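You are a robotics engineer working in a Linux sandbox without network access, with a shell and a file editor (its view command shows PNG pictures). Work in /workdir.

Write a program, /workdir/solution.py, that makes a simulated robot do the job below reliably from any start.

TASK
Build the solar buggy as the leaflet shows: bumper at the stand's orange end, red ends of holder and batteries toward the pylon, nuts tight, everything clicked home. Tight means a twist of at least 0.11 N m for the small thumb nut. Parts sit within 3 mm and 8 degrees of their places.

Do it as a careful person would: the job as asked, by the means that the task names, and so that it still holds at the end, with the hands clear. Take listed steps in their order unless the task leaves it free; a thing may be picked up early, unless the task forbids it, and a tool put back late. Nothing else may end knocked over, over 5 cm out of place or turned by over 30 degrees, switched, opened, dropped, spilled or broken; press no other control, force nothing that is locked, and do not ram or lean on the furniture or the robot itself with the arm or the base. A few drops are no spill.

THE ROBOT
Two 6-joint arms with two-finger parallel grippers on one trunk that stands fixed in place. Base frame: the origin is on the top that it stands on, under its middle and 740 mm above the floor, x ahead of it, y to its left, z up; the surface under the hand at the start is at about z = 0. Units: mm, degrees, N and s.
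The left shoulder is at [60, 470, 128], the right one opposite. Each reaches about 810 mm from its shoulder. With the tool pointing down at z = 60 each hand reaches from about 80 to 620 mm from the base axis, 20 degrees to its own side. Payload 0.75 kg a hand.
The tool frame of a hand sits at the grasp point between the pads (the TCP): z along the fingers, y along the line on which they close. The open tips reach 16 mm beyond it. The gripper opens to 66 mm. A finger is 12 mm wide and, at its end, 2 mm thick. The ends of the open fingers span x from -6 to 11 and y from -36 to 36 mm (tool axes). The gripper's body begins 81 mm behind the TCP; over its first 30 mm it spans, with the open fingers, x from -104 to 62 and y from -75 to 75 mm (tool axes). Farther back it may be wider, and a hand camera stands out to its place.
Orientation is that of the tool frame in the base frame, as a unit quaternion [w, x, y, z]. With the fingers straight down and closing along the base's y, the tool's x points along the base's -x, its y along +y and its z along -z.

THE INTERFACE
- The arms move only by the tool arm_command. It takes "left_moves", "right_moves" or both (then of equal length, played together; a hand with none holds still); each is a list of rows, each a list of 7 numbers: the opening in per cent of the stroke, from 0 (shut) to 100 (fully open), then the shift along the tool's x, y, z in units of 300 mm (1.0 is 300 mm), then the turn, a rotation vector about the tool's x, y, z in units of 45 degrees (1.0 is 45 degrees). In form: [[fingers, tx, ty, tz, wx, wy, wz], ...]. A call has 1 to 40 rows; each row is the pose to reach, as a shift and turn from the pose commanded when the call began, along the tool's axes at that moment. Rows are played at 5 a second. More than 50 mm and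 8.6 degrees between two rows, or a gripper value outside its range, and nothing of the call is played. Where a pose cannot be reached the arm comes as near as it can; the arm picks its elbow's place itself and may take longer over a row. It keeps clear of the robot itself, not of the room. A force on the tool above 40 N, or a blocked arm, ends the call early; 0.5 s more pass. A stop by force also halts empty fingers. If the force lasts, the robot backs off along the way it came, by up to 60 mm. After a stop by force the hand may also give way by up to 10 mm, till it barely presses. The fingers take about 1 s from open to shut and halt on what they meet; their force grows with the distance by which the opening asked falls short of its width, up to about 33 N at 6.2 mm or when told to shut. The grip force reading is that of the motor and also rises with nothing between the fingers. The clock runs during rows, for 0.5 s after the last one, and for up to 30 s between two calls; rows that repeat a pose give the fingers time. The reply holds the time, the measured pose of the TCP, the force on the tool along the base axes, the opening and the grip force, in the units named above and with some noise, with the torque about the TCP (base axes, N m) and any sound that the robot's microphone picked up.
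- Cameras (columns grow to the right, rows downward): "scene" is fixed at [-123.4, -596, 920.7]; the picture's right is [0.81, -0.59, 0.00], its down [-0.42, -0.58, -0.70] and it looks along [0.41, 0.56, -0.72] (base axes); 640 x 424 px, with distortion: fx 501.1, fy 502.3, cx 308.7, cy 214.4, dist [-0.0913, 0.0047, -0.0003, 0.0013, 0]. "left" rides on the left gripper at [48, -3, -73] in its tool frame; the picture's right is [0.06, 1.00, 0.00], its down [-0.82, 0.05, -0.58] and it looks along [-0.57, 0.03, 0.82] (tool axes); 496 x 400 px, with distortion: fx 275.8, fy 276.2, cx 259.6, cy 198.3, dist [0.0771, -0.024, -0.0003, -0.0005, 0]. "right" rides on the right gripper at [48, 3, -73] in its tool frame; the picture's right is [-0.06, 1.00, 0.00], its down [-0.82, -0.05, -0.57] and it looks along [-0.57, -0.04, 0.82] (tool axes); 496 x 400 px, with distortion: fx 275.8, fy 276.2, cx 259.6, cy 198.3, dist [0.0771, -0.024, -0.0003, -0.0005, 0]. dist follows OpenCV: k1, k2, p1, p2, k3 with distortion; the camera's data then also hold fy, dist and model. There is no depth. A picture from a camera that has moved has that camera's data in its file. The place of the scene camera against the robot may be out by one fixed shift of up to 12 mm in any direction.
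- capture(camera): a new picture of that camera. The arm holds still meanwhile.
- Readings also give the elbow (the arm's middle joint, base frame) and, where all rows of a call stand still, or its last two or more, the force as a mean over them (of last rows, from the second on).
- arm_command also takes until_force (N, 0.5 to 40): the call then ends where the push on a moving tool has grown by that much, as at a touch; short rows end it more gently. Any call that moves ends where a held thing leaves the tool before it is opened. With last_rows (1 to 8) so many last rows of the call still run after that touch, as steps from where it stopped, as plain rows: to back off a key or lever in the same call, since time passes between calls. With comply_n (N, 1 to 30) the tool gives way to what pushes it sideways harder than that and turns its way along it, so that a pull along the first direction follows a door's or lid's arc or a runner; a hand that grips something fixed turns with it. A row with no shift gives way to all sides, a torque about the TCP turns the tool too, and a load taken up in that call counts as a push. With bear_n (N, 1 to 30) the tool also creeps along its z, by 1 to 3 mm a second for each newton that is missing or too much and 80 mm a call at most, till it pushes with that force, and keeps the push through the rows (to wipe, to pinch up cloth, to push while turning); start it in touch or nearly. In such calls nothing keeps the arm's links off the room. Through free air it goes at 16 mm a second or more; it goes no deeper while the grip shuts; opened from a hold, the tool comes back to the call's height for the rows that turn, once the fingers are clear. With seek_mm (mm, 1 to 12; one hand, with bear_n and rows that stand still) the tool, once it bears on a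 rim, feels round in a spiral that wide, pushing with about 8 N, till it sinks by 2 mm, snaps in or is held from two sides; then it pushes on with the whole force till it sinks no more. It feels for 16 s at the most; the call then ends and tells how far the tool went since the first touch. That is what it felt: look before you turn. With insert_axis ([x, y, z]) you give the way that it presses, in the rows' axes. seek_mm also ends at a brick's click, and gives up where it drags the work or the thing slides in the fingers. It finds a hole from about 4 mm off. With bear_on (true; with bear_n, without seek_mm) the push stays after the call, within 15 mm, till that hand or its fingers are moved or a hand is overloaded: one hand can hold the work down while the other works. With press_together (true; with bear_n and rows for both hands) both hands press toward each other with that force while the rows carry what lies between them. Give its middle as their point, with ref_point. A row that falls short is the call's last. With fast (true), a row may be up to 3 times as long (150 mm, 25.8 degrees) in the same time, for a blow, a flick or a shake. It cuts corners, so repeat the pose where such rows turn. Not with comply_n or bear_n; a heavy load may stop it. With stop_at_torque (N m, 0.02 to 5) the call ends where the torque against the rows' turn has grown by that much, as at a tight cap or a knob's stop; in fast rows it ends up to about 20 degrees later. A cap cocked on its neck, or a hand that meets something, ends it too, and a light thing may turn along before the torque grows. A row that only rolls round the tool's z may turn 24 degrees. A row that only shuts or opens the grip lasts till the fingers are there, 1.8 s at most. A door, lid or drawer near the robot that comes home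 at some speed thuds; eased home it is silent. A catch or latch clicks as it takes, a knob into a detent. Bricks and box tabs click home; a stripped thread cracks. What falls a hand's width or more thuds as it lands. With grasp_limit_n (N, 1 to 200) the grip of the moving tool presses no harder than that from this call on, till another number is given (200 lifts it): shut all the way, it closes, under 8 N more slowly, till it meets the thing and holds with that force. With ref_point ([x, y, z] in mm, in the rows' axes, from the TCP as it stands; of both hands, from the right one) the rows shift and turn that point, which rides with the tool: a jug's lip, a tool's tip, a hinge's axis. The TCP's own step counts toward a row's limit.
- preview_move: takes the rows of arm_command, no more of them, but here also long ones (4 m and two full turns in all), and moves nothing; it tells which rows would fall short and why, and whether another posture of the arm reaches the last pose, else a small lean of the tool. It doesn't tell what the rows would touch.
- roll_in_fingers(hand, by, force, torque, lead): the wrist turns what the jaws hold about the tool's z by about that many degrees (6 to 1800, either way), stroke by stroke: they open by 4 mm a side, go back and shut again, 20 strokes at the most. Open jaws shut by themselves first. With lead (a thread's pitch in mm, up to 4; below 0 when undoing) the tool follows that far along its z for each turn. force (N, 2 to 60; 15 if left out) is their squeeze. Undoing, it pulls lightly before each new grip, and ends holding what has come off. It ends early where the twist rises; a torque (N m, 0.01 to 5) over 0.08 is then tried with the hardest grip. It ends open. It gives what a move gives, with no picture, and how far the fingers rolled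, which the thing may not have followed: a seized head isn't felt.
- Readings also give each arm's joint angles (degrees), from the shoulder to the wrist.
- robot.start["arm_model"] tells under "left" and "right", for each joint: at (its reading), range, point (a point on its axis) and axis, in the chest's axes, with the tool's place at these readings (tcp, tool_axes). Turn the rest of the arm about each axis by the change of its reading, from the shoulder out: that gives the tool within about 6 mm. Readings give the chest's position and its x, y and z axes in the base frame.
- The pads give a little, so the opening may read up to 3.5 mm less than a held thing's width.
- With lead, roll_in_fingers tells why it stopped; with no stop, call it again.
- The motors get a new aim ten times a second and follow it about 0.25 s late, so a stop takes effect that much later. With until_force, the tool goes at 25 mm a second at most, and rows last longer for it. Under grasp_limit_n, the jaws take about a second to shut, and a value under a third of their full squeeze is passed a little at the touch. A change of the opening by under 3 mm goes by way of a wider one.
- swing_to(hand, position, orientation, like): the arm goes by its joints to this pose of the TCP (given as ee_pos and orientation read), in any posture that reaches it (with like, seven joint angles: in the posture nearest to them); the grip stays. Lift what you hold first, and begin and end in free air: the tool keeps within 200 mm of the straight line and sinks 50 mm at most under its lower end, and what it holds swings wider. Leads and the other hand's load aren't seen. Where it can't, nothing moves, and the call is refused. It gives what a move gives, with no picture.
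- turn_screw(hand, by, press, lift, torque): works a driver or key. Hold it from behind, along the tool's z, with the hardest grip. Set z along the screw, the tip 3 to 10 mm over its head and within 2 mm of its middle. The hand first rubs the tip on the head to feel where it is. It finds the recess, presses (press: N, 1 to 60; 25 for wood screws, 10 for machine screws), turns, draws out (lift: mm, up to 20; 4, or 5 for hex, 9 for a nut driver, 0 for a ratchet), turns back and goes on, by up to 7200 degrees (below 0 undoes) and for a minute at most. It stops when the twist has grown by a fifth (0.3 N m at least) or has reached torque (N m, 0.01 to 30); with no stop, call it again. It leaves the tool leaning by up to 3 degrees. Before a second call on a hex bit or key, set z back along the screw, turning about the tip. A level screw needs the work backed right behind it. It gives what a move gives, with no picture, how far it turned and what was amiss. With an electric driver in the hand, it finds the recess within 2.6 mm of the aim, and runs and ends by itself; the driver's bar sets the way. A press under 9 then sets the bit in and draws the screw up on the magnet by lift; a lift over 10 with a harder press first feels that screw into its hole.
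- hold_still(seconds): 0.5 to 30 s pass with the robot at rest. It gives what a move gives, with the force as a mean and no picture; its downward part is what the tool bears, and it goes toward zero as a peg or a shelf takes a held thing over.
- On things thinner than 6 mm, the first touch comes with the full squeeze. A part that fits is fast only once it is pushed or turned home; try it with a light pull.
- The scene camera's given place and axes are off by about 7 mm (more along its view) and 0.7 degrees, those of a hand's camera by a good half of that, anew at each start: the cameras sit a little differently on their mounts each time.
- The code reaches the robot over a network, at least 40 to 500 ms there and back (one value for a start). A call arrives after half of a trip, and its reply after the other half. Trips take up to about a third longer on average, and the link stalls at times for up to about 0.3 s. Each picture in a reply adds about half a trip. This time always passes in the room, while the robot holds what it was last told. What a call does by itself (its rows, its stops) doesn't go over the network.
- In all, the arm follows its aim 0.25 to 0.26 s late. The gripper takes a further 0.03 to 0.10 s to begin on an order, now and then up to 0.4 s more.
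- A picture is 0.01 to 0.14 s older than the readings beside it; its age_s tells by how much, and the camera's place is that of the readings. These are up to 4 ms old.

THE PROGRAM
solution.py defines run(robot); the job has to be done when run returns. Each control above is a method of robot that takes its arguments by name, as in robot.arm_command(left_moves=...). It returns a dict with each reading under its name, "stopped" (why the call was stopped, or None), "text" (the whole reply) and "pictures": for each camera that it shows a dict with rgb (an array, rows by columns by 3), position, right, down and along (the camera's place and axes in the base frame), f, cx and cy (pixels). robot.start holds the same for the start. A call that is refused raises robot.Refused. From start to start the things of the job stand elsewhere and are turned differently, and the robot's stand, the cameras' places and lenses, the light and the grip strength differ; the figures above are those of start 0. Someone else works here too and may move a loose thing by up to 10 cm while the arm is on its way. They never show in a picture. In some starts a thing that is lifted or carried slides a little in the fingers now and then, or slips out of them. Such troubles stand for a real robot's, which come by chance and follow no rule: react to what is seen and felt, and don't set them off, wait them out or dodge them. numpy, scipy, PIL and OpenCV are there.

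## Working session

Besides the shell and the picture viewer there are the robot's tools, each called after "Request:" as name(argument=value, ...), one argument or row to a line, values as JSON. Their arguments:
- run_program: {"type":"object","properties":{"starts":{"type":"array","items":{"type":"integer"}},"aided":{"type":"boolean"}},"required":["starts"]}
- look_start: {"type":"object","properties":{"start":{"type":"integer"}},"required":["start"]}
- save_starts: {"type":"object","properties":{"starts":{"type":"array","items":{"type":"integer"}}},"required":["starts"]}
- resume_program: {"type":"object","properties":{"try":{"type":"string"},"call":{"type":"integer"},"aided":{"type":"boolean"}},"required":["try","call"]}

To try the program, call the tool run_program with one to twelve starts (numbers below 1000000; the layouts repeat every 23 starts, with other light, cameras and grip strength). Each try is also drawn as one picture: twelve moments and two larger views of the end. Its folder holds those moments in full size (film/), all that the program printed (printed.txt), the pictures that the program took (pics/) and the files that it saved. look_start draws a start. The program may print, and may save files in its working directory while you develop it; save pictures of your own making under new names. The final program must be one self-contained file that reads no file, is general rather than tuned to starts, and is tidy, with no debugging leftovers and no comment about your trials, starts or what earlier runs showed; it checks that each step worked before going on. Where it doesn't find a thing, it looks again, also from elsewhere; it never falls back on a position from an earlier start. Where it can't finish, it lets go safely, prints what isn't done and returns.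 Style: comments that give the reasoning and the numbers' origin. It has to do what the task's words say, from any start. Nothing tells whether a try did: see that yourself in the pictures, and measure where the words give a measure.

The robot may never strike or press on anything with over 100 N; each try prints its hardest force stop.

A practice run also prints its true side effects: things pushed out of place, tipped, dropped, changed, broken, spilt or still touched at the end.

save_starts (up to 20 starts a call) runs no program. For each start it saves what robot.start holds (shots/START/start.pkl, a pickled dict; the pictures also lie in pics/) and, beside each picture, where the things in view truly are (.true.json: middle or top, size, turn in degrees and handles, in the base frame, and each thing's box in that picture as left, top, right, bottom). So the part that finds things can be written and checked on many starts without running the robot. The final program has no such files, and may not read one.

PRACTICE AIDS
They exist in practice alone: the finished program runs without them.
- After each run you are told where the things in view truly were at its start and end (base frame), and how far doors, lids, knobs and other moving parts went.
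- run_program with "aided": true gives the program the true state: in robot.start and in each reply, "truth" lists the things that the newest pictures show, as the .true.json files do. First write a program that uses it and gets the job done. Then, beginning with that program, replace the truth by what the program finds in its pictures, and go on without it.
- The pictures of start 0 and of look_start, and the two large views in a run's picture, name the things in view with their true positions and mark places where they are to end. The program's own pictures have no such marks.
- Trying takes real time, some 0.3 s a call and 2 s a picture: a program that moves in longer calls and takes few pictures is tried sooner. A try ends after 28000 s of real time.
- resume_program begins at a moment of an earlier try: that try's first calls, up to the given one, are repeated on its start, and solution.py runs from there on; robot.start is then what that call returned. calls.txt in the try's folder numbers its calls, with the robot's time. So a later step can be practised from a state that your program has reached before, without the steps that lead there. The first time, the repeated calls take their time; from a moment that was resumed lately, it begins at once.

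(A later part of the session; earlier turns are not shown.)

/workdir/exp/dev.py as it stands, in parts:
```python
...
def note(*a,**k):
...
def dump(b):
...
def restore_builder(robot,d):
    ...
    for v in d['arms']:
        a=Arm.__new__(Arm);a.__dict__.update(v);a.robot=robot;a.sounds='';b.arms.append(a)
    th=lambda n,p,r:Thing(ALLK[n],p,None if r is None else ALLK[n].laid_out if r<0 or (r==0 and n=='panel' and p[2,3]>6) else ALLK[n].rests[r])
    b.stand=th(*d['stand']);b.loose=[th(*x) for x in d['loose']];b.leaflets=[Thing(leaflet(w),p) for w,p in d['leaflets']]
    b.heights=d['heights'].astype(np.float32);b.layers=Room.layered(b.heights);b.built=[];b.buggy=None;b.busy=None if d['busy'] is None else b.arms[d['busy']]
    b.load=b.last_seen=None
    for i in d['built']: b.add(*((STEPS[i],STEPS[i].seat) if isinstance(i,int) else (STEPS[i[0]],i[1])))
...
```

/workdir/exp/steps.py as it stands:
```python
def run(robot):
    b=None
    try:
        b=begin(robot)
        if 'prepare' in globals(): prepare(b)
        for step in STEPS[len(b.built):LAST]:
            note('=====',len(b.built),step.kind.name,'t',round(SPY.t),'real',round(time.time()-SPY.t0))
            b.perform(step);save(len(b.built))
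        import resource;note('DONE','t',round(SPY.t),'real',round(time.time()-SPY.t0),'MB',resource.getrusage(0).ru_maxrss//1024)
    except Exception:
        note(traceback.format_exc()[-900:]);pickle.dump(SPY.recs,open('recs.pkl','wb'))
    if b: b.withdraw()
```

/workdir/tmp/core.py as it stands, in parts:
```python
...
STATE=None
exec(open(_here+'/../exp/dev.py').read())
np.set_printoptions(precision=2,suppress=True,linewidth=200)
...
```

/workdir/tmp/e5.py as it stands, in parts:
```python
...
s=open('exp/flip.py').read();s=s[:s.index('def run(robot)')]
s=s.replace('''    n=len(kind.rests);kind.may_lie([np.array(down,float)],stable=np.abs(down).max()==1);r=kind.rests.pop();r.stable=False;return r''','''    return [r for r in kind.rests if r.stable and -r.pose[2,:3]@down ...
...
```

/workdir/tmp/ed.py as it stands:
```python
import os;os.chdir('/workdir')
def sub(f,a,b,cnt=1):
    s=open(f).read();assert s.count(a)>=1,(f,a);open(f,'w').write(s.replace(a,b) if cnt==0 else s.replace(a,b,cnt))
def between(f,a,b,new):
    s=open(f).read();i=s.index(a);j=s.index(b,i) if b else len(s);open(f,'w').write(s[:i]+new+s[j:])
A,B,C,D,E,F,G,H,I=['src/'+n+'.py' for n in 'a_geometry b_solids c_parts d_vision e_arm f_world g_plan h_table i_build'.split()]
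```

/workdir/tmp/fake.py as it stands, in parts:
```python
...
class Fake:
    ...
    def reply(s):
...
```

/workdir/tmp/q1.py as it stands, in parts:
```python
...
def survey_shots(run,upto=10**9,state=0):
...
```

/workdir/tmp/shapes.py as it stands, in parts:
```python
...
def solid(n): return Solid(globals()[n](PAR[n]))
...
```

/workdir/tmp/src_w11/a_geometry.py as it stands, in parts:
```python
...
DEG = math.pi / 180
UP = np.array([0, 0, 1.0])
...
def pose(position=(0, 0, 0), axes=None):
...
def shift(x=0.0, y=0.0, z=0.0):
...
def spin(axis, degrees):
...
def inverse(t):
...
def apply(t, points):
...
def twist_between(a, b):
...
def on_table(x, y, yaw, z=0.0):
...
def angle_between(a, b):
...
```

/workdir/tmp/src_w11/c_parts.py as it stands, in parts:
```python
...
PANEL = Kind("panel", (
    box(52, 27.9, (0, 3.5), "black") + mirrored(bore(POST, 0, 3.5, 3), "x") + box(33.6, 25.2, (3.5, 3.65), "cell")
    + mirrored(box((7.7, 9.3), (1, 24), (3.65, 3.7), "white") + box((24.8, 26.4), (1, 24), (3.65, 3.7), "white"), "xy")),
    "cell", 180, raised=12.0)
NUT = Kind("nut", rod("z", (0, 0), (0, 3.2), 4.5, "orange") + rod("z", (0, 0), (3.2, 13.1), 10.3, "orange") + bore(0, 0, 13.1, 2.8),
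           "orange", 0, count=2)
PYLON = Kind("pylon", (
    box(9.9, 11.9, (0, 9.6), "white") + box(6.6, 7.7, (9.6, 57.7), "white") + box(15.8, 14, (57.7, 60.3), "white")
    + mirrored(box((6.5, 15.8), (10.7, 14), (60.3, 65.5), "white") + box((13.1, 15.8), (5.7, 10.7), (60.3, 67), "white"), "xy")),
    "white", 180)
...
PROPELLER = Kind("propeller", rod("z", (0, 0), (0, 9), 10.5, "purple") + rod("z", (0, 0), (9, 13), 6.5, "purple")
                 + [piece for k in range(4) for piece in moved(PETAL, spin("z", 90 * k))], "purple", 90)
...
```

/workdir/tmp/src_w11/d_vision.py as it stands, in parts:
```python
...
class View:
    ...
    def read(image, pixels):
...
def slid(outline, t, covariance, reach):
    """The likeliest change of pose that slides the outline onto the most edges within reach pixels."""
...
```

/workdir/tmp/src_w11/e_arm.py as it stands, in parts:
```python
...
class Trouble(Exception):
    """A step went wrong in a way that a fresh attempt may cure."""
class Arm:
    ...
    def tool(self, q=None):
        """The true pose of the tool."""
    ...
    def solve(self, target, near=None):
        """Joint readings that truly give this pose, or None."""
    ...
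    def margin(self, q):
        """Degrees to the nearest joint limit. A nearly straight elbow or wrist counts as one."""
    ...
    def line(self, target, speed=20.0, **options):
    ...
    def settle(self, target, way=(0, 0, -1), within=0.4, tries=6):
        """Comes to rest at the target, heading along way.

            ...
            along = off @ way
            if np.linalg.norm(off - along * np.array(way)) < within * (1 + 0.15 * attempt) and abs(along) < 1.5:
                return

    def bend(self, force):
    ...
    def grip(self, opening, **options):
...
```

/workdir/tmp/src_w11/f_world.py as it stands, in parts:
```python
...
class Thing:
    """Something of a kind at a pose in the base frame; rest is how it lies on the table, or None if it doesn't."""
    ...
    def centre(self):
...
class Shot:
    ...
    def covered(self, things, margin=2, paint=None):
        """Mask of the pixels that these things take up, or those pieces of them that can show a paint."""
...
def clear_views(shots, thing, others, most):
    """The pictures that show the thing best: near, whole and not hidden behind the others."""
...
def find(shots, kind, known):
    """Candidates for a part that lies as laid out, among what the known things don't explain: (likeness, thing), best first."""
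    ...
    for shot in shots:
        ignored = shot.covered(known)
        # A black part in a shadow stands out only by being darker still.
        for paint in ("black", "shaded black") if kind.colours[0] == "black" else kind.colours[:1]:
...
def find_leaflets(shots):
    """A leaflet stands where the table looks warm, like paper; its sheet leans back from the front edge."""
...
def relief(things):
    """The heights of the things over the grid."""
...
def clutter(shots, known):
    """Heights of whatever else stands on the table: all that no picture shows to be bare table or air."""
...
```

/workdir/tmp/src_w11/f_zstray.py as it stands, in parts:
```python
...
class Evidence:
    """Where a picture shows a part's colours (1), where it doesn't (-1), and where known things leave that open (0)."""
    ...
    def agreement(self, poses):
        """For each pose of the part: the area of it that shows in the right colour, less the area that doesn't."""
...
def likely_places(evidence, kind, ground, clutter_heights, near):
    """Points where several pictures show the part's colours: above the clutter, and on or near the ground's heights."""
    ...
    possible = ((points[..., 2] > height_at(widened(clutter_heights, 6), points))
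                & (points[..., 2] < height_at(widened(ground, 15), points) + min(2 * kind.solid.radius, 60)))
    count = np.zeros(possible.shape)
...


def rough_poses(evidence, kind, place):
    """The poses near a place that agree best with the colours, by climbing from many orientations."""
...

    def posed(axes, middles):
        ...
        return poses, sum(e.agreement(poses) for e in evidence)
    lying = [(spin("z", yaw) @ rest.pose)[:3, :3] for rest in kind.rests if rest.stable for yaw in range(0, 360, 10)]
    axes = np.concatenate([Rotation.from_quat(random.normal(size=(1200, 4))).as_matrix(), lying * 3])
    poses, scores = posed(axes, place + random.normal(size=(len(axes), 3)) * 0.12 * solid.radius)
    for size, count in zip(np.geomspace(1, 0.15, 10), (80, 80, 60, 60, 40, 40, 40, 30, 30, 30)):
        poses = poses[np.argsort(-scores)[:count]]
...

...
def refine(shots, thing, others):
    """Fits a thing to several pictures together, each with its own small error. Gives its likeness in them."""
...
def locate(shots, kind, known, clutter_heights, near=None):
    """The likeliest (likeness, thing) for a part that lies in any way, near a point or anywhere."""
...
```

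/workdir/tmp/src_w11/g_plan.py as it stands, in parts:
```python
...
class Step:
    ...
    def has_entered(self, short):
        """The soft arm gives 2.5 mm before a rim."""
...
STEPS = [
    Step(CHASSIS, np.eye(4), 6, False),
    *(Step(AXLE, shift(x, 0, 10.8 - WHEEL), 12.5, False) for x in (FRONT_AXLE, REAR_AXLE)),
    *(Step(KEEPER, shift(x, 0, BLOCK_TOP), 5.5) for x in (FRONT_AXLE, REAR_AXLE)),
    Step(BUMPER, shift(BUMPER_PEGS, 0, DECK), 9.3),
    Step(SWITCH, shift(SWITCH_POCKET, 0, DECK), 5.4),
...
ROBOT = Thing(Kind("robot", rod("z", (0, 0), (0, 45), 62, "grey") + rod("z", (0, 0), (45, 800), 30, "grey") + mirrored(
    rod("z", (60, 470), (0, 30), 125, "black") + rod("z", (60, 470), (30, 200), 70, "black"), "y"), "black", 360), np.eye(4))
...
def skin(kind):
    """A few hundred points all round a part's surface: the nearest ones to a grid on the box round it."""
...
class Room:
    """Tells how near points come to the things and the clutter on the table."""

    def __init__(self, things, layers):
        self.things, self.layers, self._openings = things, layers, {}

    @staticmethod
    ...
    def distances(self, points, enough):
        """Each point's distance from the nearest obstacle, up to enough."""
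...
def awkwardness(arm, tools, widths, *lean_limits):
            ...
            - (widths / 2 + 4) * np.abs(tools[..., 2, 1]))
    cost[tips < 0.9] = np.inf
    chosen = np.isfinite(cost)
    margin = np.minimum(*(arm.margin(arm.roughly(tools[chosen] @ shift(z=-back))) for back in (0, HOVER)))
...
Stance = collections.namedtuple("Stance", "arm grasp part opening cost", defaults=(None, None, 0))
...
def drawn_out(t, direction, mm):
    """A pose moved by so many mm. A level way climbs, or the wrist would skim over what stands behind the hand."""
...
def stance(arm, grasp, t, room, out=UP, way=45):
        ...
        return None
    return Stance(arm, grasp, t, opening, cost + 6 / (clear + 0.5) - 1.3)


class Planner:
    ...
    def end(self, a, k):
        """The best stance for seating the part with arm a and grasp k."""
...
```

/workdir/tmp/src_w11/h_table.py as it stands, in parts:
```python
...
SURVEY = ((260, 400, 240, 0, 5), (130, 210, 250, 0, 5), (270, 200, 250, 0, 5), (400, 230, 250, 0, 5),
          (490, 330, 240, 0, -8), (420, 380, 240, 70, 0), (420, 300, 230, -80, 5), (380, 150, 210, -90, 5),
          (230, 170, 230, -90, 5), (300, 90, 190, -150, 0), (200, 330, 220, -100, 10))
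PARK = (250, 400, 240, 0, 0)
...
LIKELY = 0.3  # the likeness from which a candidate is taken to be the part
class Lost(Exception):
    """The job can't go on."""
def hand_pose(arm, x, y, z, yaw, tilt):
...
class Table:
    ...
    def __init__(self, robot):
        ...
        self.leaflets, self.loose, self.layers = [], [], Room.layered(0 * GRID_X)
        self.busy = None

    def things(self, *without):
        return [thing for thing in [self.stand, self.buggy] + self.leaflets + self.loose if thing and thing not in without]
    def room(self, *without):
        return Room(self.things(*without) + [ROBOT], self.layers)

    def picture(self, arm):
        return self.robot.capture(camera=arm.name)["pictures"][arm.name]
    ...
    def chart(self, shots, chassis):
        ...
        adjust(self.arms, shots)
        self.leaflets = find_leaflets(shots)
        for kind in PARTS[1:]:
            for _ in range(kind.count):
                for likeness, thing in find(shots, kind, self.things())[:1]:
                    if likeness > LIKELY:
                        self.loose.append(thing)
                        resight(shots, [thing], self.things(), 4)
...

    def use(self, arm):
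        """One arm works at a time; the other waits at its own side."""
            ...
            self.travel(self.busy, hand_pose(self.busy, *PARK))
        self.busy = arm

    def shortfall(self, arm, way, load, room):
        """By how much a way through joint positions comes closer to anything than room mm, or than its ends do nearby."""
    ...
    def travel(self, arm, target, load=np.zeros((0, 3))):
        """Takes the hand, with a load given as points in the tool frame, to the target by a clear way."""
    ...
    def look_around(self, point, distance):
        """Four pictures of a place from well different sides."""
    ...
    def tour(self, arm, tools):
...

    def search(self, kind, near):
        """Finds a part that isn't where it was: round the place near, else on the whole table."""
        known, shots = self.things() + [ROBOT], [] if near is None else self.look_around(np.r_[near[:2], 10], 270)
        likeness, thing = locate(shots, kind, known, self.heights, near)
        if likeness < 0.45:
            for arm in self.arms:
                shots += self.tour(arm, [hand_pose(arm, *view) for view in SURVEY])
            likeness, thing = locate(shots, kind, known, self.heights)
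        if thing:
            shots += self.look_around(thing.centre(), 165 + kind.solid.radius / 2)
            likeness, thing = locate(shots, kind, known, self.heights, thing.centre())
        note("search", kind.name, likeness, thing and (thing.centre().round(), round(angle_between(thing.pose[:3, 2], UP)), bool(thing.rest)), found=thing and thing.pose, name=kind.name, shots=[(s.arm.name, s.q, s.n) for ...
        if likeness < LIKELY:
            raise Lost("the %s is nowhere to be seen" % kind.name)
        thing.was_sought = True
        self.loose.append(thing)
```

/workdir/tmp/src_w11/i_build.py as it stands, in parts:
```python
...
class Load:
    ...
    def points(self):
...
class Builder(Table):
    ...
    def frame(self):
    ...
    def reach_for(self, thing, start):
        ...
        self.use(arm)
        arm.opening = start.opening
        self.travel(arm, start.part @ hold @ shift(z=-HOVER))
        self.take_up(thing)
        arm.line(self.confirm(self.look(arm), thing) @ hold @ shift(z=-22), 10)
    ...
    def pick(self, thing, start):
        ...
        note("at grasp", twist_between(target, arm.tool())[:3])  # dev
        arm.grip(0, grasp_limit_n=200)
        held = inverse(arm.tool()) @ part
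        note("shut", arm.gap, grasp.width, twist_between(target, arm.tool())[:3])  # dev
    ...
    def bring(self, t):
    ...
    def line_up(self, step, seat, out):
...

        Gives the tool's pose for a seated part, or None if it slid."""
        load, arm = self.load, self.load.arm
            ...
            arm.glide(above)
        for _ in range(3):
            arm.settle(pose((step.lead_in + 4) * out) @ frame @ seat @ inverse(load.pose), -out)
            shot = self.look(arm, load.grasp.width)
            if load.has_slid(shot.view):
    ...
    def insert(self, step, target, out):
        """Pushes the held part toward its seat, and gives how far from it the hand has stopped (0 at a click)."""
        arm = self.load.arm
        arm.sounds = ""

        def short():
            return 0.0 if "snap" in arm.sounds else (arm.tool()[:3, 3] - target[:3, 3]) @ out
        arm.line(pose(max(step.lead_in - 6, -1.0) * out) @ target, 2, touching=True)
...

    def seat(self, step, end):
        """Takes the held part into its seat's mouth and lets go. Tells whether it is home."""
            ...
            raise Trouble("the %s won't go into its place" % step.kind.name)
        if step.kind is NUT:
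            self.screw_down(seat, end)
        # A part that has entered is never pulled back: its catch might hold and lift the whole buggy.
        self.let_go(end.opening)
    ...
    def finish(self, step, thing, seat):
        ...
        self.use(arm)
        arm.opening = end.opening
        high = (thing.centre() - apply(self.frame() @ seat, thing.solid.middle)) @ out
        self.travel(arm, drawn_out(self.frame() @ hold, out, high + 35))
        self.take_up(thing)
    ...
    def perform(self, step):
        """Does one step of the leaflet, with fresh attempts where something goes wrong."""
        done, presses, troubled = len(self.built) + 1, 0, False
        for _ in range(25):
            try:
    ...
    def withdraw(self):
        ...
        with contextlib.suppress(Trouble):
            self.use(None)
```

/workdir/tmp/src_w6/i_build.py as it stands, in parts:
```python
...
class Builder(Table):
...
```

```bash
cd /workdir; python3 - <<'EOF'
import re,collections
T=collections.defaultdict(dict)
for blk in open('runs/035_start8/body.txt').read().split('## ')[1:]:
    h,t=blk.split('\n',1);w=h.split();m=re.search(r'\(row (\d+): ([^;]*);',t)
    if m: r=250-10*(int(m[1])-10);v=f"{r}{'' if 'body' in m[2] else '*'+m[2][:8]}"
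    else: v='ok' if 'ERR' not in t else t[:30]
    T[(w[0],w[2],w[4],w[8])][w[6]]=v
for k,v in T.items():
    if k[3]=='30' or v!=T[k[:3]+('30',)]: print(k,v)
EOF
```

```text
('shoulder', '0', '17', '30') {'0': '130', '45': '160', '90': '160', '135': '160', '-90': '160'}
('shoulder', '0', '35', '30') {'0': '130', '45': '160', '90': '160', '135': '160', '-90': '160'}
('shoulder', '0', '60', '30') {'0': '120', '45': '150', '90': '160', '135': '150', '-90': '160'}
('shoulder', '20', '17', '30') {'0': '130', '45': '170', '90': '170', '135': '160', '-90': '170'}
('shoulder', '20', '35', '30') {'0': '130', '45': '170', '90': '170', '135': '160', '-90': '170'}
('shoulder', '20', '60', '30') {'0': '120', '45': '160', '90': '160', '135': '150', '-90': '160'}
('shoulder', '45', '17', '30') {'0': '130', '45': '160', '90': '170', '135': '170', '-90': '170'}
('shoulder', '45', '35', '30') {'0': '130', '45': '160', '90': '170', '135': '170', '-90': '170'}
('shoulder', '45', '60', '30') {'0': '120', '45': '150', '90': '160', '135': '160', '-90': '160'}
('shoulder', '70', '17', '30') {'0': '140', '45': '160', '90': '170', '135': '270*joint 6 ', '-90': '170'}
('shoulder', '70', '35', '30') {'0': '130', '45': '160', '90': '160', '135': '270*joint 6 ', '-90': '160'}
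('shoulder', '70', '60', '30') {'0': '120', '45': '150', '90': '150', '135': '270*joint 6 ', '-90': '150'}
('shoulder', '90', '17', '30') {'0': '150', '45': '160', '90': '180', '135': '280*joint 6 ', '-90': '170'}
('shoulder', '90', '35', '30') {'0': '130', '45': '160', '90': '160', '135': '280*joint 6 ', '-90': '160'}
('shoulder', '90', '60', '30') {'0': '120', '45': '150', '90': '160', '135': '280*joint 6 ', '-90': '160'}
('trunk', '-90', '17', '30') {'0': '290*joint 6 ', '45': '90', '90': '100', '135': '90', '180': '130', '-90': '100'}
('trunk', '-90', '35', '30') {'0': '290*joint 6 ', '45': '80', '90': '90', '135': '80', '180': '130', '-90': '90'}
('trunk', '-90', '60', '30') {'0': '290*joint 6 ', '45': '80', '90': '90', '135': '80', '180': '120', '-90': '90'}
('trunk', '-45', '17', '30') {'0': '90', '45': '90', '90': '100', '135': '90', '180': '120', '-90': '280*joint 6 '}
('trunk', '-45', '35', '30') {'0': '70', '45': '80', '90': '90', '135': '80', '180': '110', '-90': '280*joint 6 '}
('trunk', '-45', '60', '30') {'0': 'ok', '45': '80', '90': '80', '135': '70', '180': '110', '-90': '280*joint 6 '}
('trunk', '0', '17', '30') {'0': '80', '45': '90', '90': '100', '135': '90', '180': '110', '-90': '100'}
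('trunk', '0', '35', '30') {'0': '70', '45': '80', '90': '90', '135': '80', '180': '110', '-90': '90'}
```

```bash
cd /workdir/tmp; export OMP_NUM_THREADS=1 OPENBLAS_NUM_THREADS=1; grep -h -A3 "peck" ../runs/034_*/log.txt | grep press | cut -c1-80; grep -n "sounds" ../src/*.py | grep -v "# dev" | cut -c1-170; sed -n 1,60p ../src/c_parts.py
```

```text
1031 press 11 [-2.5  7.8  4.2] snap
934 press 11 [-1.   6.2  4.1] snap
836 press 11 [0.4 3.3 3.7] snap
887 press 11 [-0.6  7.6  5.3] snap
809 press 11 [-0.7 10.2  4.4] snap
../src/e_arm.py:42:        self.sounds = ""
../src/e_arm.py:148:        self.sounds += str(reply.get("heard") or "")
../src/i_build.py:18:        if "snap" not in arm.sounds:
../src/i_build.py:267:        arm.sounds = ""
../src/i_build.py:270:            return 0.0 if "snap" in arm.sounds else (arm.tool()[:3, 3] - target[:3, 3]) @ out
../src/i_build.py:291:        arm.sounds = ""
../src/i_build.py:300:            if "snap" in arm.sounds:
../src/i_build.py:356:        if step.kind is NUT or "snap" in arm.sounds or not step.clicks and short < 1.3:
../src/i_build.py:384:        target, arm.sounds = self.frame_in(shot, thing) @ hold, ""
../src/i_build.py:399:        if "snap" in arm.sounds or short < 1.5:


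# --------------------------------------------------------------------- parts
# Sizes in mm, measured from close pictures of the kit. Each part's origin is the
# middle of its underside, with x toward the bumper once it is built in.

# A finger is a wedge: rows of (z, x from, x to, thickness) in the tool frame.
FINGER = [(16, -1.4, 8.6, 2), (-20, -14.4, 16, 17.5), (-48, -25.3, 30.7, 23), (-66, -30.3, 34.7, 24)]


class Rest:
    """A way to be on the table. From one that isn't stable, the part falls over until it is tilted by falls_to."""

    def __init__(self, t, falls_to=None):
        self.pose, self.stable = t, falls_to is None
        self.tilt = angle_between(t[:3, 2], UP) if self.stable else falls_to


class Kind:
    """colours: the paints that tell it apart, the plainest first. symmetry: the least turn about its z that leaves it
    the same (0: any). raised: how high it is laid out. rolls: the axis of a part that may lie rolled by any angle.
    reversible: it is the same upside down."""

    def __init__(self, name, pieces, colours, symmetry, count=1, raised=0.0, rolls=None, reversible=False):
        self.name, self.solid, self.colours, self.count = name, Solid(pieces), colours.split(), count
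        self.pieces, self.symmetry, self.reversible = pieces, symmetry, reversible
        self.rests = [Rest(np.eye(4))]
        self.laid_out = Rest(shift(z=raised)) if raised else self.rests[0]
        self.twins = [spin("z", angle) for angle in range(0, 360, symmetry or 360)]
        self.axis = "z" if symmetry == 0 else rolls

    def set_down(self, down):
        """The pose in which it touches the table with this direction of its own downward."""
        tipped = tipping(down, -UP)
        x, y, _ = apply(tipped, self.solid.middle)
        return shift(-x, -y, -apply(tipped, self.solid.corners)[:, 2].min()) @ tipped

    def may_lie(self, downs, tips_about=(0, 90), within=18):
        """Adds a stable rest on the hull's largest face toward each direction, and the unstable rests that lead out of
        these: leaning, about level axes at the given headings, 10 degrees or more past the point of balance."""
        hull = ConvexHull(self.solid.corners)
        corners = hull.points[hull.simplices]
        areas = np.linalg.norm(np.cross(corners[:, 1] - corners[:, 0], corners[:, 2] - corners[:, 0]), axis=1)
        for down in downs:
            facing = hull.equations[:, :3] @ down > math.cos(within * DEG)
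            self.rests.append(Rest(self.set_down(hull.equations[np.argmax(areas * facing), :3])))
        volumes = self.solid.halves.prod(1)
        mass_centre = volumes @ self.solid.frames[:, :3, 3] / volumes.sum()
        for yaw in tips_about:
            circle = np.array([(spin("z", yaw) @ spin("x", angle))[:3, :3] @ -UP for angle in range(360)])
            height = (circle @ (hull.points - mass_centre).T).max(1)

            def settled(angle):
                lower = min((angle + step for step in (0, -1, 1)), key=lambda a: height[a % 360])
                return angle % 360 if lower == angle else settled(lower)
            for angle in range(0, 360, 10):
                end = settled(angle - 10)
                if end == settled(angle + 10) and angle_between(circle[angle], circle[end]) > 8 and circle[end, 2] < 0.5:
                    self.rests.append(Rest(self.set_down(circle[angle]), angle_between(circle[end], -UP)))
```

```bash
cd /workdir/tmp; export OMP_NUM_THREADS=1 OPENBLAS_NUM_THREADS=1; cat > e6.py <<'EOF'
from ed import *
import re
# --- clicks
sub(E,'''        self.sounds = ""
''','''        self.clicked = False
''')
sub(E,'''        self.sounds += str(reply.get("heard") or "")
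''','''        self.clicked |= "snap" in str(reply.get("heard"))
''')
sub(E,'''            if np.linalg.norm(off - along * np.array(way)) < within * (1 + 0.15 * attempt) and abs(along) < 1.5:
                return
''','''            is_there = np.linalg.norm(off - along * np.array(way)) < within * (1 + 0.15 * attempt) and abs(along) < 1.5
            if is_there or self.clicked:  # a further run-up would pull at a catch that has taken
                return
''')
sub(I,'''        if "snap" not in arm.sounds:
''','''        if not arm.clicked:
''')
sub(I,'''        arm = self.load.arm
        arm.sounds = ""

        def short():
            return 0.0 if "snap" in arm.sounds else''','''        arm = self.load.arm

        def short():
            return 0.0 if arm.clicked else''')
sub(I,'''        arm = self.load.arm
        arm.sounds = ""
        for offset''','''        arm = self.load.arm
        for offset''')
sub(I,'''            if "snap" in arm.sounds:
                return 0.0''','''            if arm.clicked:
                return 0.0''')
sub(I,'''        target, arm.sounds = self.frame_in(shot, thing) @ hold, ""
''','''        target = self.frame_in(shot, thing) @ hold
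''')
sub(I,'if "snap" in arm.sounds or short < 1.5:','if arm.clicked or short < 1.5:')
sub(I,'arm.sounds','arm.clicked',0)
between(I,'    def seat(self, step, end):','        if step.kind is NUT:\n            self.screw_down(seat, end)\n        # A part','''    def enter(self, step, end, seat, out):
        """Takes the held part into its seat's mouth, and gives how far from home it has stopped."""
        load, arm = self.load, self.load.arm
        ready = drawn_out(end.part, out, step.lead_in + 25)
        insert = self.push_on_shaft if step.kind is PROPELLER else self.insert
        self.bring(ready)
        arm.clicked = False
        self.tried.append(end.part @ end.grasp.pose)
        for _ in range(4):
            try:
                target = self.line_up(step, seat, out)
                short = np.inf if target is None else insert(step, target, out)
            except Trouble:
                if not arm.clicked:
                    raise
            if arm.clicked or step.has_entered(short):
                return 0.0 if arm.clicked else short
            arm.line(ready @ inverse(load.pose), 5)
        raise Trouble("the %s won't go into its place" % step.kind.name)

    def seat(self, step, end):
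        """Puts the held part in and lets go. Tells whether it is home."""
        arm, seat, out = end.arm, inverse(self.frame()) @ end.part, (self.frame() @ step.seat)[:3, 2]
        short = self.enter(step, end, seat, out)
''')
sub(I,'if step.kind is NUT or "snap" in arm.clicked or','if step.kind is NUT or arm.clicked or')
sub(I,'''        Gives the tool's pose for a seated part, or None if it slid."""''','''        Gives the tool's pose for a seated part, or None if it slid or clicked in meanwhile."""''')
sub(I,'''        for _ in range(3):
            arm.settle(pose((step.lead_in + 4) * out) @ frame @ seat @ inverse(load.pose), -out)
''','''        # An outstretched arm may miss by 5 mm at the first go, so that is made farther out.
        arm.settle(pose((step.lead_in + 11) * out) @ frame @ seat @ inverse(load.pose), -out, tries=1)
        for _ in range(3):
            arm.settle(pose((step.lead_in + 4) * out) @ frame @ seat @ inverse(load.pose), -out)
            if arm.clicked:
                return None
''')
# --- tried grasps
sub(H,'''        self.busy = None

''','''        self.busy, self.tried = None, []

''')
sub(H,'[ROBOT], self.layers)\n\n    def picture','[ROBOT], self.layers, self.tried)\n\n    def picture')
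sub(H,'''        self.busy = arm

''','''        self.busy, arm.clicked = arm, False

''')
sub(G,'''    """Tells how near points come to the things and the clutter on the table."""

    def __init__(self, things, layers):
        self.things, self.layers, self._openings = things, layers, {}
''','''    """Tells how near points come to the things and the clutter on the table. tried: hand poses used in this step so far."""

    def __init__(self, things, layers, tried=()):
        self.things, self.layers, self.tried, self._openings = things, layers, tried, {}
''')
sub(G,'''    return Stance(arm, grasp, t, opening, cost + 6 / (clear + 0.5) - 1.3)
''','''    # A pose that comes up again has failed before, perhaps for a reason that the models don't hold.
    repeats = sum(np.linalg.norm(twist_between(tool, other) / np.repeat([15, 14 * DEG], 3)) < 1 for other in room.tried)
    return Stance(arm, grasp, t, opening, cost + 6 / (clear + 0.5) - 1.3 + 2 * repeats ** 2)
''')
sub(I,'''        arm.opening = start.opening
        self.travel(arm, start.part''','''        arm.opening = start.opening
        self.tried.append(start.part @ hold)
        self.travel(arm, start.part''')
sub(I,'''        arm.opening = end.opening
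        high =''','''        arm.opening = end.opening
        self.tried.append(self.frame() @ hold)
        high =''')
sub(I,'''        done, presses, troubled = len(self.built) + 1, 0, False
''','''        done, presses, troubled, self.tried = len(self.built) + 1, 0, False, []
''')
sub(I,'''        arm.grip(0, grasp_limit_n=200)
        held = inverse''','''        if np.linalg.norm((arm.tool() - target)[:3, 3]) > 6:
            raise Trouble("the hand can't get at the %s" % thing.kind.name)
        arm.grip(0, grasp_limit_n=200)
        held = inverse''')
# --- shoulder
sub(G,'''    cost[tips < 0.9] = np.inf
''','''    # The robot keeps the ends of the gripper's rail 140 mm from the shoulder's axis (measured with preview_move).
    rail = tools[..., :2, 3] - 93 * tools[..., :2, 2] - arm.points[1, :2]
    apart = np.minimum(*(np.linalg.norm(rail + end * tools[..., :2, 1], axis=-1) for end in (-38, 38)))
    cost[(tips < 0.9) | (apart < 145)] = np.inf
''')
# --- overlooked parts
sub(F,'''        ignored = shot.covered(known)
''','''        # A tall part is mostly seen in front of others, so for it only those of its own colour are left out.
        ignored = shot.covered(known, 2, kind.colours[0] if kind.solid.high[2] > 50 else None)
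''')
sub(H,'''        self.leaflets = find_leaflets(shots)
        self.heights = clutter(shots, self.things())
''','''        self.leaflets = find_leaflets(shots)
        self.chart_clutter(shots)

    def chart_clutter(self, shots):
        self.heights = clutter(shots, self.things())
''')
between(H,'    def search(self, kind, near):',None,'''    def search(self, kind, near):
        """Finds a part that isn't where it was: round the place near, else on the whole table.

        With no such place, the survey has overlooked the part, and so has charted it as clutter."""
        known, shots = self.things() + [ROBOT], [] if near is None else self.look_around(np.r_[near[:2], 10], 270)
        heights = self.heights * (near is not None)
        likeness, thing = locate(shots, kind, known, heights, near)
        if likeness < 0.45:
            for arm in self.arms:
                shots += self.tour(arm, [shift(20, 20) @ hand_pose(arm, *view) for view in SURVEY])
            likeness, thing = locate(shots, kind, known, heights)
        if thing:
            shots += self.look_around(thing.centre(), 165 + kind.solid.radius / 2)
            likeness, thing = locate(shots, kind, known, heights, thing.centre())
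        note("search", kind.name, likeness, thing and (thing.centre().round(), round(angle_between(thing.pose[:3, 2], UP)), bool(thing.rest)), found=thing and thing.pose, name=kind.name, shots=[(s.arm.name, s.q, s.n) for s in shots], known=dump(self))  # dev
        if likeness < LIKELY:
            raise Lost("the %s is nowhere to be seen" % kind.name)
        thing.was_sought = True
        self.loose.append(thing)
        if near is None:
            self.chart_clutter(shots)
''')
sub('exp/dev.py',"a.sounds='';","a.clicked=False;")
sub('exp/dev.py',"b.load=b.last_seen=None","b.load=b.last_seen=None;b.tried=[]")
sub('tmp/x6.py',"b.built=[]\n","b.built=[];b.tried=[]\n")
EOF
python3 e6.py; grep -n '"snap"' ../src/*.py; python3 - <<'EOF'
from q1 import *
b,S=survey_shots('034_start48');known=b.things()
t=time.time();print([(round(l,2),t.centre()) for l,t in find(S[:22],PYLON,known)],time.time()-t)
core_find=find
import core
for a in b.arms:
    for v in SURVEY: print(round(a.margin(a.solve(shift(20,20)@hand_pose(a,*v)))),end=' ')
G=locate.__globals__;G['find']=lambda *a:[]
t=time.time();l,th=locate(S[:22],PYLON,known+[ROBOT],0*b.heights);print(l,th.centre(),th.rest,time.time()-t)
EOF
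```

```text
../src/e_arm.py:148:        self.clicked |= "snap" in str(reply.get("heard"))
[(np.float64(0.53), array([333.72, -71.18,  33.5 ]))] 3.8872475624084473
25 27 25 18 32 29 26 24 28 34 28 24 25 22 14 29 26 22 18 24 28 26 0.22925814368122988 [557.62 238.25  34.44] None 10.387109994888306
```

```bash
cd /workdir/tmp; export OMP_NUM_THREADS=1 OPENBLAS_NUM_THREADS=1; sed -i 's/min(2 \* kind.solid.radius, 60)/min(2 * kind.solid.radius, 70)/' ../src/f_zstray.py; python3 - <<'EOF'
from q1 import *
b,S=survey_shots('034_start48');known=b.things()+[ROBOT]
G=locate.__globals__;G['find']=lambda *a:[]
ev=[Evidence(s,PYLON,known) for s in S[:22]]
ground = relief([thing for thing in known if thing.kind.name not in ("leaflet", "robot")])
print([p for p in itertools.islice(likely_places(ev,PYLON,ground,0*ground,None),12)])
t=time.time();l,th=locate(S[:22],PYLON,known,0*b.heights);print(l,th.centre(),th.rest,time.time()-t)
EOF
```

```text
[array([590., 244.,  19.]), array([358., -12.,  11.]), array([334., -68.,  59.]), array([334., 484.,  11.]), array([46.,  4., 43.]), array([542., 236.,  59.]), array([366., -84.,  11.]), array([646., 260.,   3.]), array([46., 68.,  3.]), array([358.,  68.,  11.]), array([542., 212.,   3.]), array([470., 196.,  11.])]
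0.22925814368122988 [557.62 238.25  34.44] None 10.765166521072388
```

```bash
cd /workdir/tmp; export OMP_NUM_THREADS=1 OPENBLAS_NUM_THREADS=1; python3 - <<'EOF'
from q1 import *
b,S=survey_shots('034_start48');known=b.things()+[ROBOT]
S=S[:22];ev={s:Evidence(s,PYLON,known) for s in S}
for place in (np.array([334.,-68,59]),np.array([334.,-68,34])):
  views = clear_views(S, Thing(PYLON, pose(place - PYLON.solid.middle)), known, 5);print([s.n for s in views])
  for t in rough_poses([ev[s] for s in views],PYLON,place):
    th=Thing(PYLON,t,None);print(th.centre(),round(angle_between(t[:3,2],UP)),sum(ev[s].agreement(t[None]) for s in views),round(refine(views,th,known),2))
  T=on_table(334.8,-71.3,105);print('true',sum(ev[s].agreement(T[None]) for s in views))
EOF
```

```text
[47, 43, 20, 41, 22]
[343.58 -65.61  53.66] 123 [351.78] 0.14
[347.8  -53.93  54.33] 127 [351.03] 0.11
[360.43 -68.58  50.42] 92 [307.02] 0.12
[348.6  -67.33  47.17] 113 [251.61] 0.15
[351.03 -64.59  51.28] 47 [243.99] 0.11
true [679.99]
[47, 43, 20, 41, 31]
[336.01 -70.44  32.54] 3 [1292.14] 0.54
[328.68 -64.97  32.32] 19 [969.75] 0.35
[334.98 -70.75  32.06] 8 [791.73] 0.36
[339.59 -70.62  33.23] 9 [772.55] 0.32
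[341.05 -69.7   34.43] 8 [689.28] 0.53
true [866.53]
```

```bash
cd /workdir/tmp; export OMP_NUM_THREADS=1 OPENBLAS_NUM_THREADS=1; cat > e6.py <<'EOF'
from ed import *
sub('src/f_zstray.py','''    lying = [(spin("z", yaw) @ rest.pose)[:3, :3] for rest in kind.rests if rest.stable for yaw in range(0, 360, 10)]
    axes = np.concatenate([Rotation.from_quat(random.normal(size=(1200, 4))).as_matrix(), lying * 3])
    poses, scores = posed(axes, place + random.normal(size=(len(axes), 3)) * 0.12 * solid.radius)
''','''    lying = np.array([spin("z", yaw) @ rest.pose for rest in kind.rests if rest.stable for yaw in range(0, 360, 10)])
    axes = np.concatenate([Rotation.from_quat(random.normal(size=(1200, 4))).as_matrix()] + [lying[:, :3, :3]] * 4)
    middles = place + random.normal(size=(len(axes), 3)) * 0.12 * solid.radius
    middles[-len(lying):, 2] = lying[:, 2] @ [*solid.middle, 1]  # some are set right on the table
    poses, scores = posed(axes, middles)
''')
EOF
python3 e6.py; python3 - <<'EOF'
from q1 import *
b,S=survey_shots('034_start48');known=b.things()+[ROBOT]
G=locate.__globals__;G['find']=lambda *a:[]
t=time.time();l,th=locate(S[:22],PYLON,known,0*b.heights);print(l,th.centre(),th.rest,time.time()-t)
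EOF
cat w1.py | head -30; cp chart.pkl chart_w10.pkl; (time python3 x3.py) 2>&1 | cut -c1-200
```

```text
0.6055924490571563 [334.87 -70.84  33.5 ] <core.Rest object at 0x7fc53688fcb0> 8.146273851394653
from data import *
C=pickle.load(open('cams.pkl','rb'))
def setup(k):
    rb,log=survey(k);arms=[Arm(rb,n) for n in ('left','right')];A={a.name:a for a in arms}
    for a in arms: a.gains,a.mount=C[k,a.name]
    return arms,[Shot(A[h],q,66,p) for h,q,p in log]
if __name__=='__main__':
  for k in map(int,sys.argv[1:]):
    arms,shots=setup(k);t0=time.time();ims=[]
    for i,s in enumerate(shots):
        items=[];txt=''
        for kind in (STAND,CHASSIS):
            for g in guesses(s,kind):
                if g[0][0]<.45: continue
                cam=s.camera();f=max((fit_from_afar(s.view,kind.solid,inverse(cam)@t,spread(10,3),12) for o,t in g),key=lambda f:f.quality)
                W=cam@f.pose;items.append((kind.solid,f.pose));txt+=f' {g[0][0]:.2f}/{f.quality:.2f}/{f.runs}'
                print(i,kind.name,round(g[0][0],2),round(f.quality,2),f.runs,W[:3,3],round(heading(W)))
        ims.append(draw(s.view,items,.75,roi=(0,0,496,400),text=f'{i}'+txt))
    print(time.time()-t0);mont(ims,'m.png',5)
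def restore(k):
    arms,shots=setup(k);E,TW,TH,SG=pickle.load(open('cal.pkl','rb'))[k]
    for a,e in zip(arms,E):a.errors=e
    for s,t in zip(shots,TW):s.twist=t
    return arms,shots,[Thing(KINDS[n],p) for n,p in TH],SG
0 34 19 [] [] 
1 36 19 [] ['ring keeper 0.17'] 
2 36 19 [] ['ring battery 0.19'] 
3 35 19 [] [] 
5 29 19 [] [] 
4 32 19 [] [] 
7 27 19 [] [] 
6 30 19 [] [] 
9 29 19 [] [] 
8 31 19 [] [] 
10 26 19 [] [] 
11 24 19 [] [] 
12 20 19 [] [] 
13 21 19 [] [] 
14 20 19 ['battery'] ['ring battery 0.58'] 
15 21 19 [] [] 
16 45 19 [] [] 
17 47 19 [] [] 
18 33 19 [] [] 
19 32 19 [] [] 

real	5m9.898s
user	9m41.254s
sys	0m0.819s
```

```bash
cd /workdir/tmp; export OMP_NUM_THREADS=1 OPENBLAS_NUM_THREADS=1; cat > x9.py <<'EOF'
from x6 import *
# each part is shoved by 5..10 cm just before its step
def job(k):
    rnd=np.random.default_rng(k+int(sys.argv[1]));b=builder(k);txt='';t0=time.time()
    for step in STEPS:
        th=[t for t in b.loose if t.kind is step.kind][0];moved_to=None
        if step.kind is not PANEL:
          for _ in range(30):
            v=rnd.uniform(50,100)*spin('z',rnd.uniform(0,360))[:3,0];t=pose(v)@th.pose;pts=apply(t,skin(th.kind))
            if b.room(th).distances(pts,20.).min()>6 and t[0,3]>40: th.pose=t;th.rest=th.kind.rests[0];moved_to=t[:2,3].round();break
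        keep=list(b.loose);s,ok=play(b,step)
        if not ok or len(s)>12: txt+=f' {step.kind.name[:4]}{moved_to}:{s}'
        if not ok: b.loose=[t for t in keep if t is not th];b.add(step,step.seat)
    print(k,round(time.time()-t0),txt,flush=True)
if __name__=='__main__':
    import multiprocessing
    multiprocessing.Pool(2).map(job,range(20),1)
EOF
(time python3 x6.py) 2>&1 | cut -c1-220; timeout 400 python3 x9.py 0
```

```text
1 30  cha:l6 axl:r2 axl:l3 kee:r1 kee:l18>l1 bum:l25>r15 swi:r9 hol:l2 bat:r9 bat:l11 spa:r1 spa:r3 pan:r3 nut:r1 nut:r11>l1 pyl:r3 mot:r9 cli:r5 pro:r11>l1
0 37  cha:r3 axl:[spa]r11>r2 axl:l4 kee:l11>r1 kee:l14>l1 bum:l26>r15 swi:r2 hol:l2 bat:l8 bat:l12 spa:r1 spa:r2 pan:r1 nut:r1 nut:r11>l1 pyl:r3 mot:r9 cli:l3 pro:r11>l1
2 40  cha:l3 axl:[pyl]r11>l10 axl:l4 kee:r2 kee:l3 bum:l26>r15 swi:r2 hol:l2 bat:l8 bat:l8 spa:r1 spa:r1 pan:r1 nut:r1 nut:r2 pyl:l1 mot:r8 cli:r5 pro:r12>l2
3 35  cha:r3 axl:r2 axl:l4 kee:r8 kee:l1 bum:l25>r15 swi:r2 hol:l9 bat:l9 bat:l18>r8 spa:r1 spa:r2 pan:r1 nut:r1 nut:r1 pyl:r1 mot:r6 cli:r8 pro:r11>l1
5 34  cha:l4 axl:r2 axl:l3 kee:l3 kee:l1 bum:l25>r15 swi:r2 hol:l2 bat:l8 bat:l8 spa:r1 spa:r7 pan:r3 nut:r1 nut:r11>l1 pyl:r7 mot:r14 cli:r16 pro:r11>l1
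4 46  cha:r6 axl:[pyl]r11>r2 axl:l3 kee:l11>r1 kee:l1 bum:l25>r15 swi:r2 hol:l22~l17>r2 bat:l9 bat:l21>r8 spa:r1 spa:r1 pan:r1 nut:r1 nut:r1 pyl:l1 mot:r7 cli:r5 pro:r11>l1
6 47  cha:r3 axl:r2 axl:r4 kee:r8 kee:l1 bum:r15 swi:r3 hol:l12>r2 bat:r8 bat:l18>r8 spa:r1 spa:r1 pan:r1 nut:r1 nut:r2 pyl:r1 mot:r5 cli:r3 pro:r13>l2
7 39  cha:l3 axl:r3 axl:l4 kee:l4 kee:l8~l1 bum:l25>r14 swi:r2 hol:l2 bat:l8 bat:l8 spa:r1 spa:r7 pan:r3 nut:r1 nut:r11>l1 pyl:r14 mot:r20 cli:r15 pro:r11>l1
9 41  cha:r6 axl:r3 axl:[bat]l19>l4 kee:r1 kee:l14>l1 bum:l26>r15 swi:r2 hol:l2 bat:l8 bat:l10 spa:r1 spa:l1 pan:r1 nut:r1 nut:r11>l1 pyl:r3 mot:r9 cli:r5 pro:r11>l1
8 68  cha:r3 axl:r2 axl:l4 kee:r1 kee:l1 bum:r23 swi:r4 hol:l12>r2 bat:l18>r8 bat:l18>r8 spa:r1 spa:r1 pan:r1 nut:r1 nut:r1 pyl:r1 mot:r5 cli:r3 pro:r12>l2
10 32  cha:l3 axl:r2 axl:l3 kee:l1 kee:l1 bum:l26>r15 swi:r2 hol:l2 bat:l8 bat:l10 spa:r1 spa:r3 pan:r2 nut:r1 nut:r11>l1 pyl:r7 mot:r12 cli:r8 pro:r13>l2
12 26  cha:r6 axl:r2 axl:l3 kee:l11>r1 kee:l1 bum:l25>r15 swi:r2 hol:l2 bat:l9 bat:l10 spa:r1 spa:r3 pan:r1 nut:r1 nut:r11>l1 pyl:r3 mot:r9 cli:r6 pro:r11>l1
11 38  cha:r7 axl:[pyl]r11>r2 axl:l4 kee:r2 kee:l1 bum:l26>r15 swi:r2 hol:l2 bat:l8 bat:l10 spa:r1 spa:l1 pan:r1 nut:r1 nut:r11>l1 pyl:l1 mot:r9 cli:r9 pro:r11>l1
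13 41  cha:r3 axl:r3 axl:l3 kee:r1 kee:l1 bum:l26>r15 swi:r2 hol:l2 bat:l8 bat:l21>r8 spa:r1 spa:l1 pan:r1 nut:r1 nut:r2 pyl:r1 mot:r5 cli:r3 pro:r13>l2
14 38  cha:l3 axl:r2 axl:l3 kee:l1 kee:l1 bum:l26>r15 swi:r3 hol:l15>l2 bat:l9 bat:l9 spa:l1 spa:r3 pan:r2 nut:r1 nut:l3 pyl:r7 mot:l12 cli:l7 pro:r12>l2
15 42  cha:r4 axl:r2 axl:l4 kee:r1 kee:l1 bum:l25>r15 swi:r2 hol:l5 bat:l9 bat:r26>r8 spa:r1 spa:r1 pan:r2 nut:r1 nut:r2 pyl:r1 mot:r6 cli:r4 pro:r11>l1
16 53  cha:r3 axl:r8 axl:l4 kee:r8 kee:l1 bum:l26>r15 swi:r13>r2 hol:l2 bat:r8 bat:l18>r8 spa:r1 spa:r1 pan:r1 nut:r1 nut:r1 pyl:r1 mot:r6 cli:r4 pro:r12>l1
17 43  cha:r4 axl:[pyl]r11>r2 axl:l4 kee:l12>r1 kee:l19>l1 bum:l26>r15 swi:r2 hol:l5 bat:l9 bat:l19>r8 spa:r1 spa:r1 pan:r1 nut:r1 nut:r1 pyl:r1 mot:r6 cli:r15>l4 pro:r11>l1
18 44  cha:r3 axl:r2 axl:l4 kee:l11>r1 kee:l1 bum:l26>r15 swi:r4 hol:l5 bat:l9 bat:l25>r8 spa:r1 spa:r1 pan:r1 nut:r1 nut:r1 pyl:r1 mot:r6 cli:r4 pro:r11>l1
19 35  cha:l4 axl:r2 axl:l3 kee:l3 kee:l1 bum:l26>r14 swi:r2 hol:l2 bat:l8 bat:l8 spa:r1 spa:l1 pan:r3 nut:r1 nut:r11>l1 pyl:r13 mot:r15>l5 cli:r15 pro:r11>l1

real	6m54.827s
user	13m22.015s
sys	0m0.413s
0 38 
1 49 
2 41 
3 36 
4 34 
5 31 
7 32 
Still running in the background as job /tmp/bash_jobs.1000/1e22b414498c (pid 8855).
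```

```bash
tail -n 22 /tmp/bash_jobs.1000/1e22b414498c/stdout | cut -c1-200; cd /workdir; pkill -f x9.py; export OMP_NUM_THREADS=1 OPENBLAS_NUM_THREADS=1; python3 build.py exp/steps.py 99; cd tmp; python3 dry.py 8 | cut -c1-200 | tail -5; grep "plan switch" /tmp/log.txt
```

```text
real	6m54.827s
user	13m22.015s
sys	0m0.413s
0 38 
1 49 
2 41 
3 36 
4 34 
5 31 
7 32 
6 63 
9 49 
8 77 
10 31 
11 46 
12 40 
13 48 
14 40 
15 33 
16 48 
17 39 
151 plan switch right seat 4.31 [ 214.23 -440.  ] [ 291.04 -172.29] 34 34 [10. 10.] [ 6.15  0.   25.15]
Traceback (most recent call last):
  File "/workdir/tmp/dry.py", line 26, in <module>
    G['run'](f);print(os.popen('grep -c . /tmp/log.txt; grep -A12 Traceback /tmp/log.txt; tail -n 12 /tmp/log.txt').read(),f.calls,round(f.t))
    ~~~~~~~~^^^
  File "<string>", line 2755, in run
  File "<string>", line 2689, in withdraw
  File "<string>", line 2077, in use
AttributeError: 'NoneType' object has no attribute 'clicked' and no __dict__ for setting new attributes
```

```bash
cd /workdir/tmp; export OMP_NUM_THREADS=1 OPENBLAS_NUM_THREADS=1; cat > e6.py <<'EOF'
from ed import *
between(H,'    def use(self, arm):','    def shortfall','''    def park(self):
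        if self.busy:
            self.travel(self.busy, hand_pose(self.busy, *PARK))

    def use(self, arm):
        """One arm works at a time; the other waits at its own side."""
        if self.busy is not arm:
            self.park()
        self.busy, arm.clicked = arm, False

''')
sub(I,'self.use(None)','self.park()')
EOF
python3 e6.py; cd ..; python3 build.py exp/steps.py 99; cd tmp; python3 dry.py 8 | cut -c1-200 | tail -4
```

```text
592 base 0.80 100 [0. 0. 0.] [0. 0. 0.]
592 DONE t 1162 real 90 MB 250
592 travel 1 -0.10
 452 1167
```

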